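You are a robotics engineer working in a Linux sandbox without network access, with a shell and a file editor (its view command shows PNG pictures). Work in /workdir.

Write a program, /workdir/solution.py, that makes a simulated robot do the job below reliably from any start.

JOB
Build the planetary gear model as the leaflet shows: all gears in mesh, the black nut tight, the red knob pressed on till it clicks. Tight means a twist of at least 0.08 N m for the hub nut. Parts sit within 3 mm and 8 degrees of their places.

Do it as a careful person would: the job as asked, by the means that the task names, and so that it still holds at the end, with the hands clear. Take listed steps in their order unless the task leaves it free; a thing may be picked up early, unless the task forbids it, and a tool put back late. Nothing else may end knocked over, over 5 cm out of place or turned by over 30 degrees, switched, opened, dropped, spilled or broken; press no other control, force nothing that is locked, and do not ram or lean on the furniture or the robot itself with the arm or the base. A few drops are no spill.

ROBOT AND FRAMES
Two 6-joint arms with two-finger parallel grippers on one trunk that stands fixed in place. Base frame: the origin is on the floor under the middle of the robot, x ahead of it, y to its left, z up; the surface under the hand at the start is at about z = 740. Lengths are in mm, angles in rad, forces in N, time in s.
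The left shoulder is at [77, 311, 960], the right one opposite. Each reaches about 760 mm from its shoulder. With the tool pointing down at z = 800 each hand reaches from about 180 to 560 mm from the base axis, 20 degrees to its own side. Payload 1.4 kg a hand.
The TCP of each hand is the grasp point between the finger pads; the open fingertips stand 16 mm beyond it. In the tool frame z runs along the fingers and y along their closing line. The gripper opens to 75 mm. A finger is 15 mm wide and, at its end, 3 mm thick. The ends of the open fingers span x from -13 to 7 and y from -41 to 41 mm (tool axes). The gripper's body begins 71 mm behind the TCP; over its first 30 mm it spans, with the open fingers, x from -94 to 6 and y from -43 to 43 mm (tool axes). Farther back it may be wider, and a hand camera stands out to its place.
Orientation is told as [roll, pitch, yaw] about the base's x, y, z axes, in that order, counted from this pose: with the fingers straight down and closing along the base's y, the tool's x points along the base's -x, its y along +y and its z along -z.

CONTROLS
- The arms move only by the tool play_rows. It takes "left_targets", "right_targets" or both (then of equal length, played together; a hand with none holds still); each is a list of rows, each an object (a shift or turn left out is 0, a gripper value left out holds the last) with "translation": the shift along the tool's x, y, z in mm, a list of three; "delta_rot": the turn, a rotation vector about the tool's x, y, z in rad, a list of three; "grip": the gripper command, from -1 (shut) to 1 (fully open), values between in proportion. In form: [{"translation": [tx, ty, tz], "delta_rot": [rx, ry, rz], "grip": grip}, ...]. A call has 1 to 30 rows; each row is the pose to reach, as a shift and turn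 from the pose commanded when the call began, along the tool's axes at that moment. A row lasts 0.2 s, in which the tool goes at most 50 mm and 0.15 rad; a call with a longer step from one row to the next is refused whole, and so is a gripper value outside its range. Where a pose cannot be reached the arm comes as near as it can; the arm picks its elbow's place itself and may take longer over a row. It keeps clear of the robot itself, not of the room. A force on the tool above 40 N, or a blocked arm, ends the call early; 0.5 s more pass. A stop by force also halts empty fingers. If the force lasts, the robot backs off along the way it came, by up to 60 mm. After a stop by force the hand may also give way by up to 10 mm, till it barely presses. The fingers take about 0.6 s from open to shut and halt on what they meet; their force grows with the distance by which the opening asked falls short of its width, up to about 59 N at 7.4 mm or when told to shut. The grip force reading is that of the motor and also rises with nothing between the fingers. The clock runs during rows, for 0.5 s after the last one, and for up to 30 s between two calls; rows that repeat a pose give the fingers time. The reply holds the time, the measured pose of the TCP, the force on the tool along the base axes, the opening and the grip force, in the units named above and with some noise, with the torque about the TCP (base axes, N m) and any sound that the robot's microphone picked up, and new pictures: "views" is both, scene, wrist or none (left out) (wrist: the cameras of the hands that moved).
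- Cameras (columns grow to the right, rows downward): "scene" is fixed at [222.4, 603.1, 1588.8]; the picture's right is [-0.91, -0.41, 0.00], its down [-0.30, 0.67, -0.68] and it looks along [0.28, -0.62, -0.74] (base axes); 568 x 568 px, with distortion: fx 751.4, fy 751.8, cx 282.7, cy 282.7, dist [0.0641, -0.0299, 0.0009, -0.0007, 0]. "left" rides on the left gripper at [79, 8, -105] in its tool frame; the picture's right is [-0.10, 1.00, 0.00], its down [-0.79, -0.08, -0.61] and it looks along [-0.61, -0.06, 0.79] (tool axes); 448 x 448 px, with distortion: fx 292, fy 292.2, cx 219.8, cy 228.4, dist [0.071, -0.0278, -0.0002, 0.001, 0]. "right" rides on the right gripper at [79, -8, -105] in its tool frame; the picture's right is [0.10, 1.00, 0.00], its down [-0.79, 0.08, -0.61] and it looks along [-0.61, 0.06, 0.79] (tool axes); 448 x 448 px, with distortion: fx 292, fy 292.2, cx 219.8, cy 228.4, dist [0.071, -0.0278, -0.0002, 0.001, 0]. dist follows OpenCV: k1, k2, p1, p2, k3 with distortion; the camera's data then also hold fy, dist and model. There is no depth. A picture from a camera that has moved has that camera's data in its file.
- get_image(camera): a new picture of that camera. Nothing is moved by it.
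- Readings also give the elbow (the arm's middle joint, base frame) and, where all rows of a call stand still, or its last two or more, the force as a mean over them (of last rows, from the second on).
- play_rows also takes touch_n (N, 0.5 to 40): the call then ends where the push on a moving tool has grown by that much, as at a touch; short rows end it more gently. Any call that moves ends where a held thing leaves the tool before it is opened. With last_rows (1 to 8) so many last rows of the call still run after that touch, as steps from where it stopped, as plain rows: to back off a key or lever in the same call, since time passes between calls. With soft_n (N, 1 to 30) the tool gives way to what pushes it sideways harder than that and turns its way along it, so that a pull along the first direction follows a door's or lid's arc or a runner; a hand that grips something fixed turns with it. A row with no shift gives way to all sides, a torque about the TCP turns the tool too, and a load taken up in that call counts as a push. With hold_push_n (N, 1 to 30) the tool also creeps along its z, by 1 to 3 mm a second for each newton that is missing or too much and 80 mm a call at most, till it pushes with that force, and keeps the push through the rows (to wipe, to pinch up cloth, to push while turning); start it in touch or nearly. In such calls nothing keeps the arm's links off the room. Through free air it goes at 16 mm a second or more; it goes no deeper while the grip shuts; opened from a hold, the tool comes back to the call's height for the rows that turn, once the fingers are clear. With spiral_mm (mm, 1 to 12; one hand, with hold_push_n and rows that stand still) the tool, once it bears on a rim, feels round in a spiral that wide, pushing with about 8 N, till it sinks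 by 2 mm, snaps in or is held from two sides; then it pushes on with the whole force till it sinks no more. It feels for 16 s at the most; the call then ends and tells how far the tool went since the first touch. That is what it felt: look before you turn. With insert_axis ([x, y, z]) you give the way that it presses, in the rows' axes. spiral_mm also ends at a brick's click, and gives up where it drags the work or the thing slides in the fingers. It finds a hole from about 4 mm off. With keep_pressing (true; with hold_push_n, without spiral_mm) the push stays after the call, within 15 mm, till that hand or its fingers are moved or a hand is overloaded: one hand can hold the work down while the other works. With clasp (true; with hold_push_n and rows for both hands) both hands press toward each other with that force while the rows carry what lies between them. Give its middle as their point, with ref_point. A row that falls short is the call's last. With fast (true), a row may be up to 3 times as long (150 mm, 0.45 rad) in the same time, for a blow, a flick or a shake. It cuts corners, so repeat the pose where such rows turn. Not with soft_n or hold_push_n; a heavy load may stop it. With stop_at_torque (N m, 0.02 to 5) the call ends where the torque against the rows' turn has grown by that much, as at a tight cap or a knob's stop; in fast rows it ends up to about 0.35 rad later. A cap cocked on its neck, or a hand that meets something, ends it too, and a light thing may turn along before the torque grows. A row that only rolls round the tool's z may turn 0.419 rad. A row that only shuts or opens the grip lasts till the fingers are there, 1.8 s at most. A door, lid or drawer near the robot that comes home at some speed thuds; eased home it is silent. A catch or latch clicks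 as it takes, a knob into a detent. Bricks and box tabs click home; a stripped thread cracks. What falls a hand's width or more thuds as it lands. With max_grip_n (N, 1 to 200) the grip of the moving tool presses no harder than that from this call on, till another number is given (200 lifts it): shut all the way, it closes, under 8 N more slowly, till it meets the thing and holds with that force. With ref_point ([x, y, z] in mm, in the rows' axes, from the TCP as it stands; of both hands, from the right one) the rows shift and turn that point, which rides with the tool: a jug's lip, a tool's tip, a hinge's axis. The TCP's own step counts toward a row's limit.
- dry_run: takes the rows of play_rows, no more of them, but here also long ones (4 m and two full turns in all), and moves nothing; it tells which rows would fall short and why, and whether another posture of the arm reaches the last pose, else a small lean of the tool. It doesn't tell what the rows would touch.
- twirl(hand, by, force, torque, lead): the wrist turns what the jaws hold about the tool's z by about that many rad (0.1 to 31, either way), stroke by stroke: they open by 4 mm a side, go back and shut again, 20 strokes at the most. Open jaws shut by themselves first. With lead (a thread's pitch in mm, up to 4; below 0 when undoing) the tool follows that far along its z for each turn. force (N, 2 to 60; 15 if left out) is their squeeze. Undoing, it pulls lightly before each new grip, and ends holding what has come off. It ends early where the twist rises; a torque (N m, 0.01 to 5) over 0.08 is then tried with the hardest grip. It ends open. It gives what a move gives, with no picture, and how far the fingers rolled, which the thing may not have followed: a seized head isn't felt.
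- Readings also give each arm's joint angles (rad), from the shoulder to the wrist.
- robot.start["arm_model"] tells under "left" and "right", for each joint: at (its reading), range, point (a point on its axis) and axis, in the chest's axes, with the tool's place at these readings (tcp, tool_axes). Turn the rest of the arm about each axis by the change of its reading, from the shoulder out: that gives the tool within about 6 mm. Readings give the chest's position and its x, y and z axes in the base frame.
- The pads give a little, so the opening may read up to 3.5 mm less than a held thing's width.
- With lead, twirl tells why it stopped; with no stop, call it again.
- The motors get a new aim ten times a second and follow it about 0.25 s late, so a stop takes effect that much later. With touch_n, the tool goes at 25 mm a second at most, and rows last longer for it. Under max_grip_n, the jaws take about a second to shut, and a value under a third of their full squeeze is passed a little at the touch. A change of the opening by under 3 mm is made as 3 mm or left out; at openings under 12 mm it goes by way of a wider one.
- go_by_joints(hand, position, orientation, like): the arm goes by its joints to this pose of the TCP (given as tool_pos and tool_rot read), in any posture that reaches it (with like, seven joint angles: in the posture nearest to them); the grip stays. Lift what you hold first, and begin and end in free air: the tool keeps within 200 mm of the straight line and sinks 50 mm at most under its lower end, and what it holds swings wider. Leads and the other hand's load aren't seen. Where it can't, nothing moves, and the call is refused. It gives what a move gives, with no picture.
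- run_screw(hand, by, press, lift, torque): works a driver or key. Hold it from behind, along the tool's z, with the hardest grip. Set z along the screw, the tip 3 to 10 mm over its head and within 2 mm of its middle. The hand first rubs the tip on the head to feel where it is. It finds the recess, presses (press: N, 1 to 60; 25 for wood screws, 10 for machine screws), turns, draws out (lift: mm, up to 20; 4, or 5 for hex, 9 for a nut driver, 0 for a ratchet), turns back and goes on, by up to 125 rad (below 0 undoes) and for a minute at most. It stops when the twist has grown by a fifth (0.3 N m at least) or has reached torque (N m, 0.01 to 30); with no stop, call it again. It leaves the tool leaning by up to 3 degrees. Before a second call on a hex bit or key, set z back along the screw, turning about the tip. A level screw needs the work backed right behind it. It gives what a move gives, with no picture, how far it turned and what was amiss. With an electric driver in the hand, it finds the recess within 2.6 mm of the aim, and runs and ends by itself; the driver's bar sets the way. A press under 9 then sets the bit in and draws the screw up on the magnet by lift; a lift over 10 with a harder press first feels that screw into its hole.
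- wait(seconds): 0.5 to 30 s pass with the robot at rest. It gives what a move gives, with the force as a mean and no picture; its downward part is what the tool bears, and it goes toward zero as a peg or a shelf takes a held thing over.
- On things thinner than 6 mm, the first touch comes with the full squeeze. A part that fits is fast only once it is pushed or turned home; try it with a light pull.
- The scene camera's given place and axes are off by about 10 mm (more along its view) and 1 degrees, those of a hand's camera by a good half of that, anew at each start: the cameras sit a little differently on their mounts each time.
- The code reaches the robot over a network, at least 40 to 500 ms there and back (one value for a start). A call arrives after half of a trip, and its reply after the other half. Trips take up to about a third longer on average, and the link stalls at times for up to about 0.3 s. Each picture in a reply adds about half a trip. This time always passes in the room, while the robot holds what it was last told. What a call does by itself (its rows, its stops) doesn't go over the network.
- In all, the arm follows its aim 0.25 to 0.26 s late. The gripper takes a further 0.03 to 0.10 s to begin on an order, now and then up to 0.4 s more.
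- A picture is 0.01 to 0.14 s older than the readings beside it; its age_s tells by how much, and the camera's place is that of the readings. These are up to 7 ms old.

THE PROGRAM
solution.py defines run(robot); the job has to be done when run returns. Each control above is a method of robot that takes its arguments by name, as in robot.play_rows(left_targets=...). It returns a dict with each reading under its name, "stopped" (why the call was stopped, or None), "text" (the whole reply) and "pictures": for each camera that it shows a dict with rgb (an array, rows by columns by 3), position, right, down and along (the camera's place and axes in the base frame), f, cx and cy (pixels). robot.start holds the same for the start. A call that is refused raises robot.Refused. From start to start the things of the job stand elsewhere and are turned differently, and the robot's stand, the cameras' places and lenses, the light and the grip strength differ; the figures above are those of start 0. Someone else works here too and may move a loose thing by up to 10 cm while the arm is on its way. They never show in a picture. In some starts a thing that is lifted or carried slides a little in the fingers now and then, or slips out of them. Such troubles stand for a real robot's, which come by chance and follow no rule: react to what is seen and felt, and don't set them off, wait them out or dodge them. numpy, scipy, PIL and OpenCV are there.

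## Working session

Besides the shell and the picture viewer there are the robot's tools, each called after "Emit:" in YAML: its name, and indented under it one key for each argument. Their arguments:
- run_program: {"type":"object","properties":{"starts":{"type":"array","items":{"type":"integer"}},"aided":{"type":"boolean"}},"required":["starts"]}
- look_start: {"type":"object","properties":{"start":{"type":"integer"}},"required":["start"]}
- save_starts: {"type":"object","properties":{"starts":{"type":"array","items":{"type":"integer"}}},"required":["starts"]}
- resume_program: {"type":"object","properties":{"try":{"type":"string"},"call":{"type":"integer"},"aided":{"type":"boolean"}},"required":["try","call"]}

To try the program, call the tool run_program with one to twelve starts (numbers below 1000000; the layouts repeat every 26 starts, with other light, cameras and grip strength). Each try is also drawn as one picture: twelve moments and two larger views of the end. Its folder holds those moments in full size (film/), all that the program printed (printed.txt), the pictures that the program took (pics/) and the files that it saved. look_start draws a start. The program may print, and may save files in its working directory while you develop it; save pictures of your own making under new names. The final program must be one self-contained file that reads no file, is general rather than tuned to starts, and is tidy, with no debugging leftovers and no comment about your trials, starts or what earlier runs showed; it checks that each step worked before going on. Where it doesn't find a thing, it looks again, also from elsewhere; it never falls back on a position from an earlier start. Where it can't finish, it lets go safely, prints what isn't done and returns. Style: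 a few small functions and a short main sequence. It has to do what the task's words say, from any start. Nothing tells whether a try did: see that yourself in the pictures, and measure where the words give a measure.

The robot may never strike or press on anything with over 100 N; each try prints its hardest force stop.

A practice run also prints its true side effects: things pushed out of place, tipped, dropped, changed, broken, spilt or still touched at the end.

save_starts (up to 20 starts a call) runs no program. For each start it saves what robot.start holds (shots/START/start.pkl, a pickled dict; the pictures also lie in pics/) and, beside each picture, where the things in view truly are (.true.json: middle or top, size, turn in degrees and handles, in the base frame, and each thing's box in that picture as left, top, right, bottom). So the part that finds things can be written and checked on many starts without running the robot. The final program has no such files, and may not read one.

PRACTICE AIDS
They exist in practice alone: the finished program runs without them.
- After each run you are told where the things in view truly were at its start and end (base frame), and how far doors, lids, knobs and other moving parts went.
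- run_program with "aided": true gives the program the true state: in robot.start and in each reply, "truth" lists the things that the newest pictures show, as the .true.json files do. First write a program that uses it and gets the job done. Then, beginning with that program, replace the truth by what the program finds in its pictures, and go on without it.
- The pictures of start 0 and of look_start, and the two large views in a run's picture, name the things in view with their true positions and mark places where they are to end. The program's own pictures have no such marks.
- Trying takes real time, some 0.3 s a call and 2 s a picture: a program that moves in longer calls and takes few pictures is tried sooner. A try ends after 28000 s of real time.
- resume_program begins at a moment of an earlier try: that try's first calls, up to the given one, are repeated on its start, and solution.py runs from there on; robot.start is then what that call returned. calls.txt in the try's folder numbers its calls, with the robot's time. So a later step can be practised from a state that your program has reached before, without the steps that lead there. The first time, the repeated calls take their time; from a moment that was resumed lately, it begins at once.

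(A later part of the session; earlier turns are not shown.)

```bash
cd /workdir; cat src/j_build.py src/x_dev.py src/y_main.py
```

```text
# ---------------------------------------------------------------- building in

# A step of the leaflet: the part; what it goes on, and its seat in that thing's frame; the heights over the seat at which
# it meets that thing and is guided by it; the hardest push (N); and the circling (mm) and twist (rad) that help it in.
Step = namedtuple("Step", "kind host seat entry guided push sweep twist")
STEPS = [*[Step(BEARING, BASE, flat(*pin, PLATE + 0.4), 26, 23, 32, 4, 0.05) for pin in PINS],
         *[Step(PLANET, BASE, flat(*pin, PLATE + 1.3), 18, 15, 30, 4, 0.1) for pin in PINS],
         Step(SUN, BASE, flat(z=PLATE + 0.5), 48, 45, 12, 4, 0.25),
         Step(RING, BASE, flat(z=PLATE + 0.5), 15, 13, 5, 1, 0.11),
         Step(KEEPER, BASE, flat(z=PLATE + 16.7), 13, 10, 20, 4, 0.03),
         Step(CRANK, SUN, flat(z=27.1), 11, 8.5, 20, 3, 0.15),
         Step(NUT, BASE, flat(z=PLATE + 44), 5, 3, 6, 4, 0),
         Step(KNOB, CRANK, flat(52, 0, 10), 10, 5.5, 32, 3.5, 0)]
NUT_HOME = PLATE + 37  # the height of the tight nut; its step's seat is where the thread begins


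def stir(arm, goal, radius, twist, push):
    """Pushes the load toward its goal while circling and turning it to and fro, then eases off."""
    axis, phases = pose((goal @ arm.hold)[:3, 3]), np.linspace(0, 4 * np.pi, 26)
    swell, height = np.sin(phases / 4), max(gap(goal, arm.tool)[2], 0)
    frames = [axis @ flat(radius * size * np.cos(phase), radius * size * np.sin(phase), max(height - 2 * phase, 0), twist * np.sin(phase / 2))
              @ inv(axis) @ goal for phase, size in zip(phases, swell)]
    arm.follow(frames, push * np.minimum(2 * swell, 1))


class Fitting:
    """One step of the leaflet, and how far it has got."""

    def __init__(self, bench, step):
        self.bench, self.step, self.seat, self.arm, self.part = bench, step, step.seat, None, None
        self.leeway = 1.5  # mm that the part may stand proud; more once pressing again hasn't helped

    @property
    def host(self):
        return self.bench.all(self.step.host)[0]

    @property
    def clicked(self):
        return any(arm.clicks for arm in self.bench.arms)

    def sight(self, view, turns=1):
        """Finds the base in the view, and how the host is turned on it."""
        self.bench.sight_base(view)
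        if self.host is not self.bench.base:
            self.bench.settle(view, self.host, turns=turns)

    def note_seat(self):
        self.part.seat = inv(self.bench.base.frame) @ self.host.frame @ self.seat

    def line_up(self):
        """From a fresh picture: the tool's frame that brings the load to its seat, and how far the load is off it."""
        view = self.arm.look()
        check_hold(self.arm, view)
        self.sight(view)
        seat = self.host.frame @ self.seat
        return seat @ inv(self.arm.hold), gap(seat, self.arm.tool @ self.arm.hold)

    def put_on(self):
        """Lines the load up over its seat, and lowers it onto its host."""
        arm, base, entry, goal = self.arm, self.bench.base, self.step.entry, self.host.frame @ self.seat @ inv(self.arm.hold)
        for _ in range(5):
            self.bench.go(arm, raised(goal, entry + 32 + 80 * base.lost))
            goal, miss = self.line_up()
            if length(miss[:2]) < 12 and miss[2] < entry + 60 and not base.lost:
                arm.land(raised(goal, entry + 9), within=2.5)
                goal, miss = self.line_up()
                if length(miss[:2]) < 6 and not base.lost:
                    return arm.sink(raised(goal, entry), depth=min(entry, 12))
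        raise Mishap("the base isn't where it was")

    def press_home(self):
        """Works the load down till it goes no farther: gently till it is guided, then harder each time.
        Tells how far it then stands over its seat."""
        step, height = self.step, np.inf
        for share in 0.1, 0.25, 0.45, 0.7, 1, 1, None:
            goal, miss = self.line_up()
            last, height, guided = height, miss[2], miss[2] < step.guided
            log("   press", share, miss * [1, 1, 1, 57, 57, 57], truly(Part(step.kind, self.arm.tool @ self.arm.hold)))  # dev
            if length(miss[:2]) > 8:
                self.part.seat = None
                raise Mishap(f"the {step.kind.name} has slid aside")
            if not share or share > 0.5 and not guided or height < 3 and (self.clicked if step.kind is KNOB else last - height < 0.8):
                return height
            with suppress(Mishap):
                stir(self.arm, goal, min(step.sweep, 1.5 if guided else 4), step.twist, step.push * min(share, 1 if guided else 0.2))

    def centre_ring(self):
        """Moves the seated ring to the middle of its play, and tells whether it gets there: it can't if it is a tooth
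        out at one of the planets."""
        for attempt in range(5):
            goal, miss = self.line_up()
            log("   centre", miss * [1, 1, 1, 57, 57, 57], truly(Part(RING, self.arm.tool @ self.arm.hold)))  # dev
            if length(miss[:2]) < 1.25 or attempt == 4:
                return length(miss[:2]) < 1.25
            self.arm.sink(flat(*-0.15 * attempt * miss[:2]) @ goal, 4)

    def insert(self):
        """Puts the load on and presses it home; lifts it off for a new try unless it has begun to sit tight."""
        kind = self.step.kind
        for _ in range(4):
            self.put_on()
            self.note_seat()
            height = self.press_home()
            if height < (self.step.guided - 1 if kind in (BEARING, KNOB) else 3) and (kind is not RING or self.centre_ring()):
                return
            self.part.seat = None
            self.arm.rise(self.step.entry + 15 - min(height, self.step.entry), pace=6)
        raise Mishap(f"the {kind.name} doesn't go on")

    def seats(self):
        """All frames in which the part is in its place; a host that can turn is first looked at anew."""
        if self.host is not self.bench.base:
            for view in self.bench.views_of(self.host.centre, 190, 1):
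                self.sight(view, 18 if self.host.kind is CRANK else 6)
        return self.step.seat @ np.array([flat(yaw=yaw) for yaw in circle({KEEPER: 3, CRANK: 6}.get(self.step.kind, 24))])

    def bring(self):
        """Takes a part of the step's kind and puts it in; or only brings it nearer to that. Tells whether it is in."""
        bench = self.bench
        part = min((part for part in bench.all(self.step.kind) if part.seat is None),
                   key=lambda part: length(part.centre - bench.base.centre) + 1000 * part.lost)
        if part.lost:
            bench.seek(part)
        seats, host = self.seats(), self.host.frame
        move = take(bench, part, host @ seats)
        if not move or not move.final:
            return move and put_down(bench, move.arm, move.goal)
        self.arm, self.part, self.seat = move.arm, part, inv(host) @ move.goal
        for arm in bench.arms:
            arm.clicks = 0
        self.insert()
        if part.kind is NUT:
            turn_nut(bench, self.arm, [])
        let_go(self.arm)
        return True

    def views(self):
        """Pictures of the part on its seat: from where the hand is, then from other sides."""
        yield self.arm.look()
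        yield from self.bench.views_of(self.part.centre, 170 + self.part.kind.radius, 2)

    def check(self):
        """Tells whether the part sits home. Presses it again if it stands proud; gives it up if it isn't there."""
        bench, part, lowest = self.bench, self.part, np.inf
        for view in self.views():
            self.sight(view)
            self.note_seat()
            lowest = min(lowest, bench.settle(view, part, (0, 6, 12), part.kind.twins))
            part.home = lowest < self.leeway and (self.clicked or part.kind is not KNOB)
            if part.home:
                return True
        if lowest == np.inf:
            part.frame, part.seat, part.lost = on_table(part.frame), None, True
            raise Mishap(f"the {part.kind.name} isn't on its seat")
        part.frame, self.leeway = raised(bench.base.frame @ part.seat, lowest + 1), min(self.leeway + 0.8, 3)
        self.arm, grip = best_move(bench, bench.arms, part, part.frame[None], 0, True)[:2]
        self.arm.open(grip.width + PLAY)
        bench.go(self.arm, raised(part.frame @ grip.frame, 20))
        grasp(self.arm, part, grip)
        self.press_home()
        let_go(self.arm)
        return False

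    def attempt(self):
        if self.bench.base.lost:
            self.bench.seek(self.bench.base)
        if self.part and self.part.seat is not None:
            return self.check()
        if not builders(self.bench) and self.step.kind is not KNOB:
            return shift_base(self.bench)
        return self.bring() and self.check()


# ---------------------------------------------------------------- tightening the nut

def stroke(arm, frame, grip):
    """Tool frames along the longest clockwise turn that the arm can give a part in this frame."""
    tools = frame @ np.array([flat(yaw=yaw) for yaw in circle(56)]) @ grip
    rolls = joints_of(arm.foot, tools)[0][:, 5]
    order = (-rolls).argsort()
    runs = ndimage.label(((strain(arm, tools) < np.inf) & (np.abs(rolls) < 1.88))[order])[0]
    return tools[order][runs == np.bincount(runs, minlength=2)[1:].argmax() + 1]


def ahead_of(arm, tools):
    """The frames of a path from the one nearest to the tool on."""
    return tools[np.argmin([length(gap(arm.tool, tool)[3:]) for tool in tools]):]


def turn_nut(bench, arm, twists):
    """Turns the held nut on to the stroke's end, the more slowly the nearer it is to home. Tells whether the twist
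    rose well over those felt before, which hold the wrist's own friction."""
    frame = bench.base.frame @ arm.load.seat
    tools, rows = ahead_of(arm, stroke(arm, frame, inv(arm.hold))), 2 if arm.load.seat[2, 3] < NUT_HOME + 2 else 6
    for first in range(0, len(tools), rows):
        arm.follow(tools[first:first + rows], 2)
        twists.append(arm.reply[arm.side + "_torque"][2])
        if twists[-1] > np.percentile(twists, 40) + 0.24:
            log("   tight", np.round(twists[-12:], 2).tolist(), np.median(twists))  # dev
            return True
    log("   turned", np.round(twists[-6:], 2).tolist(), truly(arm.load))  # dev
    return False


def tighten(bench, twists):
    """Turns the nut down the shaft, stroke by stroke. Tells whether it is tight on the crank."""
    nut, grip = bench.all(NUT)[0], GRIPS[NUT][0]
    arm = max(bench.arms, key=lambda arm: len(stroke(arm, nut.frame, grip.frame)) - 6 * arm.parked)
    arm.open(grip.width + PLAY)
    bench.go(arm, raised(stroke(arm, nut.frame, grip.frame)[0], 25))
    tight = False
    for _ in range(20):
        view = arm.look()
        if bench.sight_base(view) > 12:
            raise Mishap("the base has moved")
        height = bench.settle(view, nut, (0, -1))
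        if height == np.inf:
            raise Mishap("the nut doesn't show on the shaft")
        nut.seat = raised(nut.seat, height)
        if tight:
            break
        nut.frame = stroke(arm, bench.base.frame @ nut.seat, grip.frame)[0] @ inv(grip.frame)
        grasp(arm, nut, grip, 10)
        tight = turn_nut(bench, arm, twists)
        arm.load = None
        arm.open(grip.width + PLAY)
        arm.follow(raised(ahead_of(arm, stroke(arm, nut.frame, grip.frame)[::-1]), 5))
    arm.rise(40)
    return tight and nut.seat[2, 3] < NUT_HOME + 2.5


import pickle, time, os, traceback  # dev
LOG = None if os.environ.get('DEVLIB') else open('log.txt', 'w')  # dev
PICS, TRUTH, T0 = [], {'calls': 0}, time.time()  # dev
np.set_printoptions(precision=1, suppress=True, linewidth=220, legacy='1.25')  # dev
def log(*things): print('%4d c%-4d' % (TRUTH.get('time', 0), TRUTH['calls']), *things, flush=True, file=LOG)  # dev
def remark(reply):  # dev
    TRUTH['time'] = reply['time']  # dev
    lines = [l for l in reply['text'].split('\n') if l and not l.startswith(('time', 'left_', 'right_', 'chest', 'left joints', 'right joints', 'stops so far'))]  # dev
    if lines: log('   robot:', lines)  # dev
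def keep(view):  # dev
    arm = view.arm; n = len(PICS); PICS.append(n)  # dev
    data = {k: getattr(view, k) for k in 'rgb focal centre dist pose tool joints opening'.split()}  # dev
    data.update(side=arm.side, wood=arm.wood, foot=arm.foot, offsets=arm.offsets.copy(), mount=arm.mount, time=TRUTH.get('time'), truth=TRUTH.get('truth'), load=arm.load and (arm.load.kind.name, arm.hold))  # dev
    data['parts'] = [(p.kind.name, p.frame) for p in TRUTH['bench'].parts] if 'bench' in TRUTH else []  # dev
    data['seats'] = [p.seat for p in TRUTH['bench'].parts]  # dev
    pickle.dump(data, open('v%03d.pkl' % n, 'wb')); view.number = n  # dev
class Spy:  # dev
    def __init__(self, robot): self.robot = robot; self.start = robot.start; self.Refused = robot.Refused; TRUTH['truth'] = robot.start.get('truth')  # dev
    def __getattr__(self, name):  # dev
        thing = getattr(self.robot, name)  # dev
        def call(**kw):  # dev
            TRUTH['calls'] += 1; reply = thing(**kw)  # dev
            if name == 'get_image': TRUTH['truth'] = reply.get('truth')  # dev
            return reply  # dev
        return call  # dev
def truly(part):  # dev
    near = [t for t in TRUTH.get('truth') or [] if t['name'].replace('gear base', 'base').replace('ball bearing', 'ball').replace('crank knob', 'knob').count(part.kind.name.replace('bearing', 'ball'))]  # dev
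    if not near: return ''  # dev
    t = min(near, key=lambda t: length(part.centre - t['centre']))  # dev
    return 'TRUE-me %s foot %s tilt %s yaw %s' % (t['centre'] - part.centre, t['foot_top_z'], t['tilt'], t['yaw'])  # dev
def checkpoint(bench, tag=''):  # dev
    P = bench.parts; ix = lambda p: p and P.index(p)  # dev
    pickle.dump(dict(parts=[(p.kind.name, p.frame, p.seat, p.lost) for p in P], table=bench.table, calls=TRUTH['calls'], arms=[dict({k: v for k, v in vars(a).items() if k not in ('robot', 'reply', 'partner')}, load=ix(a.load)) for a in bench.arms]), open('c%04d.pkl' % TRUTH['calls'], 'wb'))  # dev
    log('checkpoint', tag)  # dev
def restore(robot, path):  # dev
    d = pickle.load(open(path, 'rb')); b = Bench.__new__(Bench); TRUTH.update(bench=b, calls=d['calls'])  # dev
    K = {k.name: k for k in globals().values() if isinstance(k, Kind)}  # dev
    b.robot, b.table, b.sightings, b.parts, b.arms = robot, d['table'], [], [], []  # dev
    for k, f, s, l in d['parts']: p = Part(K[k], f); p.seat, p.lost = s, l; b.parts.append(p)  # dev
    for v in d['arms']: a = Arm.__new__(Arm); vars(a).update(v, robot=robot, load=v['load'] is not None and b.parts[v['load']] or None); b.arms.append(a)  # dev
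    b.arms[1].partner, b.arms[0].partner = b.arms; b.base = b.all(BASE)[0]; return b  # dev
# ---------------------------------------------------------------- the job

def persist(bench, name, action, attempts=12):
    """Repeats an action till it tells of success, putting things straight after each mishap."""
    trouble = "no attempt worked"
    for _ in range(attempts):
        checkpoint(bench, name)  # dev
        try:
            if action():
                return
        except Exception as mishap:
            trouble = mishap
            log("MISHAP", repr(mishap), '' if isinstance(mishap, Mishap) else traceback.format_exc())  # dev
            for _ in range(3):
                with suppress(Exception):
                    recover(bench)
                    break
                log("RECOVERY FAILED")  # dev
    raise Mishap(trouble)


def run(robot):
    robot = Spy(robot)  # dev
    bench = Bench(robot)
    jobs = [(f"the {step.kind.name} put on", Fitting(bench, step).attempt) for step in STEPS]
    jobs.insert(-1, ("the nut tightened", partial(tighten, bench, [])))
    jobs.insert(0, ("the parts found", bench.survey))
    try:
        while jobs:
            persist(bench, *jobs[0])
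            jobs.pop(0)
        print("The model is built.")
    except Mishap as trouble:
        print(f"Stopped: {trouble}. Not done:", ", ".join(name for name, _ in jobs))
    for arm in bench.arms:
        with suppress(Exception):
            bench.park(arm)
    checkpoint(bench, 'end')  # dev
```

```bash
cd /workdir; for d in runs/026_*; do echo "== $d: $(tail -1 $d/log.txt)"; grep -E "MISHAP|RECOVERY" $d/log.txt | cut -c1-160; done
```

```text
== runs/026_start27: 1901 c824  checkpoint end
1109 c475  MISHAP Mishap('the fingers missed the crank') 
== runs/026_start28: 3089 c1450 checkpoint end
1013 c479  MISHAP Mishap("the ring doesn't go on") 
1243 c589  MISHAP Mishap("the ring doesn't go on") 
1494 c706  MISHAP Mishap("the ring doesn't go on") 
1727 c817  MISHAP Mishap("the ring doesn't go on") 
1962 c929  MISHAP Mishap("the ring doesn't go on") 
2196 c1040 MISHAP Mishap("the ring doesn't go on") 
== runs/026_start31: 1663 c749  checkpoint end
== runs/026_start32:  169 c98   checkpoint end
 124 c64   MISHAP Mishap('the base is out of reach') 
 129 c67   MISHAP Mishap('the base is out of reach') 
 133 c70   MISHAP Mishap('the base is out of reach') 
 136 c73   MISHAP Mishap('the base is out of reach') 
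 139 c76   MISHAP Mishap('the base is out of reach') 
 143 c79   MISHAP Mishap('the base is out of reach') 
 146 c82   MISHAP Mishap('the base is out of reach') 
 150 c85   MISHAP Mishap('the base is out of reach') 
 153 c88   MISHAP Mishap('the base is out of reach') 
 157 c91   MISHAP Mishap('the base is out of reach') 
 160 c94   MISHAP Mishap('the base is out of reach') 
 164 c97   MISHAP Mishap('the base is out of reach') 
== runs/026_start33: 1543 c752  checkpoint end
 804 c392  MISHAP Mishap('stopped in row 4 (left hand): the held thing left the tool; the commanded pose is now the measured one') 
== runs/026_start36: 1929 c831  checkpoint end
1062 c452  MISHAP Mishap("the ring doesn't go on") 
== runs/026_start38: 1599 c711  checkpoint end
== runs/026_start39: 1665 c743  checkpoint end
== runs/026_start40: 1677 c874  checkpoint end
1102 c488  MISHAP Mishap("the ring doesn't go on") 
1223 c541  MISHAP Mishap('stopped in row 1 (left hand): the held thing left the tool; the commanded pose is now the measured one') 
1282 c585  MISHAP Mishap('the ring is nowhere to be seen') 
1331 c621  MISHAP Mishap('the ring is nowhere to be seen') 
1379 c657  MISHAP Mishap('the ring is nowhere to be seen') 
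1428 c693  MISHAP Mishap('the ring is nowhere to be seen') 
1478 c729  MISHAP Mishap('the ring is nowhere to be seen') 
1527 c765  MISHAP Mishap('the ring is nowhere to be seen') 
1576 c801  MISHAP Mishap('the ring is nowhere to be seen') 
1625 c837  MISHAP Mishap('the ring is nowhere to be seen') 
1674 c873  MISHAP Mishap('the ring is nowhere to be seen') 
== runs/026_start41: 1853 c835  checkpoint end
 794 c359  MISHAP Mishap('stopped in row 7 (right hand): the held thing left the tool; the commanded pose is now the measured one') 
== runs/026_start42: 1527 c710  checkpoint end
== runs/026_start43: 2149 c980  checkpoint end
1128 c520  MISHAP Mishap("the ring doesn't go on") 
```

```bash
cd /workdir; cat dev/lib.py dev/ed.py dev/build.sh dev/seq.py dev/tp.py; cat src/z_res.py
```

```text
import os,sys,glob,pickle,time
os.environ['DEVLIB']='1'; os.environ['OMP_NUM_THREADS']='1'; os.environ['OPENBLAS_NUM_THREADS']='1'
exec(compile(''.join(open(f).read() for f in sorted(glob.glob('/workdir/src/[a-x]_*.py'))),'src','exec'))
from show import *
cv2.setNumThreads(1)
np.set_printoptions(precision=2,suppress=True,linewidth=200)
def load(run): return pickle.load(open(f'/workdir/runs/{run}/pics.pkl','rb'))
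def overlay(view,items,others=(),size=400,r=None,bright=1.0):
    at=np.concatenate([Edges(view,m,f,others,spacing=1.2).at for m,f in items])
    if not len(at): at=np.array([[0,0],[447,447.]])
    c=(at.max(0)+at.min(0))/2; r=r or (at.max(0)-at.min(0)).max()/2+6; k=size/2/r
    im=cv2.warpAffine((255*(view.rgb/255.)**bright).astype(np.uint8),np.array([[k,0,k*(r-c[0])],[0,k,k*(r-c[1])]]),(size,size),flags=cv2.INTER_CUBIC)
    for u,v in (at-c+r)*k: cv2.circle(im,(int(u*16),int(v*16)),11,(0,255,255),-1,cv2.LINE_AA,4)
    return im
PAL=np.uint8([(200,160,95),(128,128,128),(255,255,255),(0,0,0),(255,110,0),(255,255,0),(0,60,255),(0,200,0),(255,0,0),(0,255,255)])
from kin import rmat
def toolread(o,side): return pose(o[side+'_tool_pos'],rmat(o[side+'_tool_rot']))
def refine(fn,P,free,groups,its=(2,1.5,1,1,0.7,0.7),ps=1.0,smooth=None):
    """groups: dict(views,frame,sig); fn(P,view)->Mesh"""
    P=dict(P); P0=dict(P); n=len(free); N=n+6*len(groups); F0=[g['frame'] for g in groups]
    for width in its:
        data=[]; cache={}
        for i,g in enumerate(groups):
            for v in g['views']:
                key=round(getattr(v,'opening',0),1)
                if key not in cache: cache[key]=fn(P,v),[fn(dict(P,**{k:P[k]+1e-3}),v) for k in free]
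                mesh,dm=cache[key]; f=g['frame']
                e=Edges(v,mesh,f,spacing=1.5)
                if not len(e.at): continue
                off,st=e.seen(np.ceil(3*width)); Jm=np.zeros((len(off),N)); Jm[:,n+6*i:n+6*i+6]=e.slopes(f)
                for j,m in enumerate(dm):
                    x=m.ends[e.index]; Jm[:,j]=((v.project(carry(f,x[:,0]*(1-e.share)+x[:,1]*e.share))-e.at)*e.across).sum(1)/1e-3
                data.append((Jm,off,st))
        Jm,off,st=[np.concatenate(x) for x in zip(*data)]
        prior=np.diag(1/np.r_[np.full(n,ps),np.concatenate([g['sig'] for g in groups])]**2); step=np.zeros(N)
        back=np.r_[[P0[k]-P[k] for k in free],np.concatenate([gap(g['frame'],g.get('prior',f)) for g,f in zip(groups,F0)])]
        for _ in range(8):
            pull=st*np.exp(-0.5*((off-(Jm@step)[:,None])/width)**2); w=pull.sum(1)/(pull.sum(1)+.3); t=(pull*off).sum(1)/(pull.sum(1)+1e-9)
            step=np.linalg.solve(Jm.T*w@Jm/width**2+prior,Jm.T*w@t/width**2+prior@back)
        for j,k in enumerate(free): P[k]+=step[j]
        for i,g in enumerate(groups): g['frame']=nudged(g['frame'],step[n+6*i:n+6*i+6])
    print(' '.join('%s=%.2f'%(k,P[k]) for k in free),'w %.2f rms %.2f'%(w.mean(),np.sqrt((w*(t-Jm@step)**2).sum()/w.sum())))
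    return P
def rays_of(v,px):
    K=np.array([[v.focal[0],0,v.centre[0]],[0,v.focal[1],v.centre[1]],[0,0,1]])
    return np.c_[cv2.undistortPoints(np.array(px,float).reshape(-1,1,2),K,np.array(v.dist,float)).reshape(-1,2),np.ones(len(px))]
class FakeArm: pass
def vload(run,n):
    d=pickle.load(open(f'/workdir/runs/{run}/v%03d.pkl'%n,'rb'))
    v=View(dict(rgb=d['rgb'],f=d['focal'][0],fy=d['focal'][1],cx=d['centre'][0],cy=d['centre'][1],dist=d['dist'],position=d['pose'][:3,3],right=d['pose'][:3,0],down=d['pose'][:3,1],along=d['pose'][:3,2]),d['wood'] if 'wood' in d else wood_in(pickle.load(open(f'/workdir/runs/{run}/v%03d.pkl'%(1 if d['side']=='right' else 7),'rb'))['rgb'][:150]))
    v.d=d; v.tool=d['tool']; v.opening=d['opening']; v.number=n; v.joints=d['joints']
    v.blockers=[(fingers(v.opening),v.tool),(BODY,v.tool)]
    K={k.name:k for k in globals().values() if isinstance(k,Kind)}
    v.parts=[Part(K[k],f) for k,f in d['parts'] if k in K]; v.load=d['load'] and Part(K[d['load'][0]],v.tool@d['load'][1])
    return v
def sub(path, old, new, count=1):
    path='/workdir/src/'+path; s=open(path).read()
    assert s.count(old)>=1, (path, old)
    open(path,'w').write(s.replace(old,new,count))
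def between(path, a, b, new):
    path='/workdir/src/'+path; s=open(path).read()
    i=s.index(a); j=s.index(b,i) if b else len(s)
    open(path,'w').write(s[:i]+new+s[j:])
#!/bin/bash
# usage: build.sh [extra last file]  (dev build keeps '# dev' lines)
cd /workdir/src; cat [a-y]_*.py $1 > ../solution.py; python -m py_compile ../solution.py && wc -l ../solution.py
import sys,re,glob,collections,numpy as np
num=lambda s: np.array([float(x) for x in s.split()])
S=collections.defaultdict(list); SET=collections.defaultdict(list); H=collections.defaultdict(list)
for f in sorted(sum([glob.glob('../runs/%s*/log.txt'%a) for a in sys.argv[1:]],[])):
    kind=None
    for l in open(f):
        m=re.search(r'checkpoint the (\w+)',l)
        if m: kind=m[1]
        m=re.search(r'press (\S+) \[(.*?)\]',l)
        if m:
            v=num(m[2])
            if m[1]=='0.1': S[kind].append([f.split('start')[1].split('/')[0]+':'])
            S[kind][-1].append('%.0f'%v[2]+('(%.0f)'%np.hypot(*v[:2]) if np.hypot(*v[:2])>1.5 else ''))
        m=re.search(r'settle \d+ (\w+) \[(.*?)\] (\S+)',l)
        if m and m[1]==kind: SET[kind].append(float(m[3]))
        m=re.search(r'hold \d+ \[(.*?)\] (\S+)',l)
        if m: H[kind].append(float(m[2]))
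for k,s in S.items():
    print(k,'settle',np.round(np.percentile(SET[k],[0,5,10,25,50,90]),2) if SET[k] else '','hold',np.round(np.percentile(H[k],[0,5,10,25,50,90]),2)); print('   '+' | '.join(' '.join(x) for x in s))
import sys,json; sys.path.insert(0,'dev')
from lib import *
import lib
quiet=len(sys.argv)<2
if quiet: lib.log=lambda *a:None
NAMES={'gear base':BASE,'ball bearing':BEARING,'planet gear':PLANET,'sun gear':SUN,'ring gear':RING,'three-armed keeper':KEEPER,'crank arm':CRANK,'hub nut':NUT,'crank knob':KNOB}
class R: pass
def layout(n,rng=None):
    T={}
    for f in glob.glob(f'/workdir/shots/{n}/pics/*.true.json'):
        d=json.load(open(f)); d=d if isinstance(d,list) else d.get('things',d)
        for t in d: T[(t['name'],tuple(t['centre']))]=t
    r=R(); r.start=pickle.load(open(f'/workdir/shots/{n}/start.pkl','rb'))
    b=Bench(r); b.table=np.zeros(Relief.SHAPE,np.uint8); b.table[90:,150:1220]=1
    for t in T.values():
        k=NAMES.get(t['name'])
        if k is None: continue
        c=np.array(t['centre']); yaw=np.radians(t['yaw']) if rng is None else rng.uniform(0,6.3)
        f=flat(yaw=yaw)@k.rests[0]; f=flat(*(c-carry(f,k.middle))[:2],t['foot_top_z'][0] if k is BEARING else TABLE)@f
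        if k is BEARING and t['tilt']>5: f[2,3]=748.5
        b.parts.append(Part(k,f))
    b.base=b.all(BASE)[0]
    return b
for n in ([int(a) for a in sys.argv[1:]] or range(26)):
  for rng in None,np.random.default_rng(n):
    b=layout(n,rng); out=['%s'%b.base.centre[:2].round()]; t=time.time()
    try:
        if not builders(b):
            m=next_move(b,b.arms,b.base,[]); b.set_base(m.goal); out.append('base->%s'%m.goal[:2,3].round())
        out.append('/'.join(a.side[0] for a in builders(b)))
        for st in STEPS:
            loose=[p for p in b.all(st.kind) if p.seat is None]
            if not loose: out.append('(%s missing)'%st.kind.name); 
            if not loose and st.kind in(SUN,CRANK): break
            if not loose: continue
            p=min(loose,key=lambda p:length(p.centre-b.base.centre)); w=st.kind.name[:2]+':'
            for k in range(5):
                m=next_move(b,b.arms,p,b.all(st.host)[0].frame@st.seat@np.array([flat(yaw=y) for y in circle({KEEPER:3,CRANK:6}.get(st.kind,24))]))
                if not m:
                    a,f,g=best_drag(b,b.arms,p); p.frame=g@inv(f)@p.frame; w+='drag%d'%(10*tilt_of(f@DOWN)+.5); continue
                w+=m.arm.side[0].upper()+'%d'%(10*tilt_of(p.frame@m.grip.frame@DOWN)+.5)+('' if p.kind is not KNOB else '>%d'%(10*tilt_of(m.goal@m.grip.frame@DOWN)+.5))
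                p.frame=m.goal if tilt_of(m.goal)>1 or m.final else flat(*m.goal[:2,3],TABLE,yaw_of(m.goal))
                if m.final: p.seat=inv(b.base.frame)@m.goal; break
            else: w+='LOOP'
            out.append(w)
    except Exception as e: out.append('FAIL %s at %s'%(e,p.centre))
    print(n,' '.join(out),'%.0fs'%(time.time()-t),flush=True)
def run(robot):
    bench = Bench(Spy(robot))
    persist(bench, 'survey', bench.survey)
    part = max(bench.all(PLANET) + bench.all(SUN), key=lambda p: min(length(p.centre - a.foot) for a in bench.arms))
    def ferry(part):
        if part.lost: bench.seek(part)
        move = take(bench, part, [])
        if move:
            put_down(bench, move.arm, move.goal)
            review(bench, move.arm.look(), part)
            return tilt_of(part.frame) < 1
    for part in part, bench.all(KNOB)[0]:
        with suppress(Mishap):
            persist(bench, part.kind.name, partial(ferry, part), 5)
```

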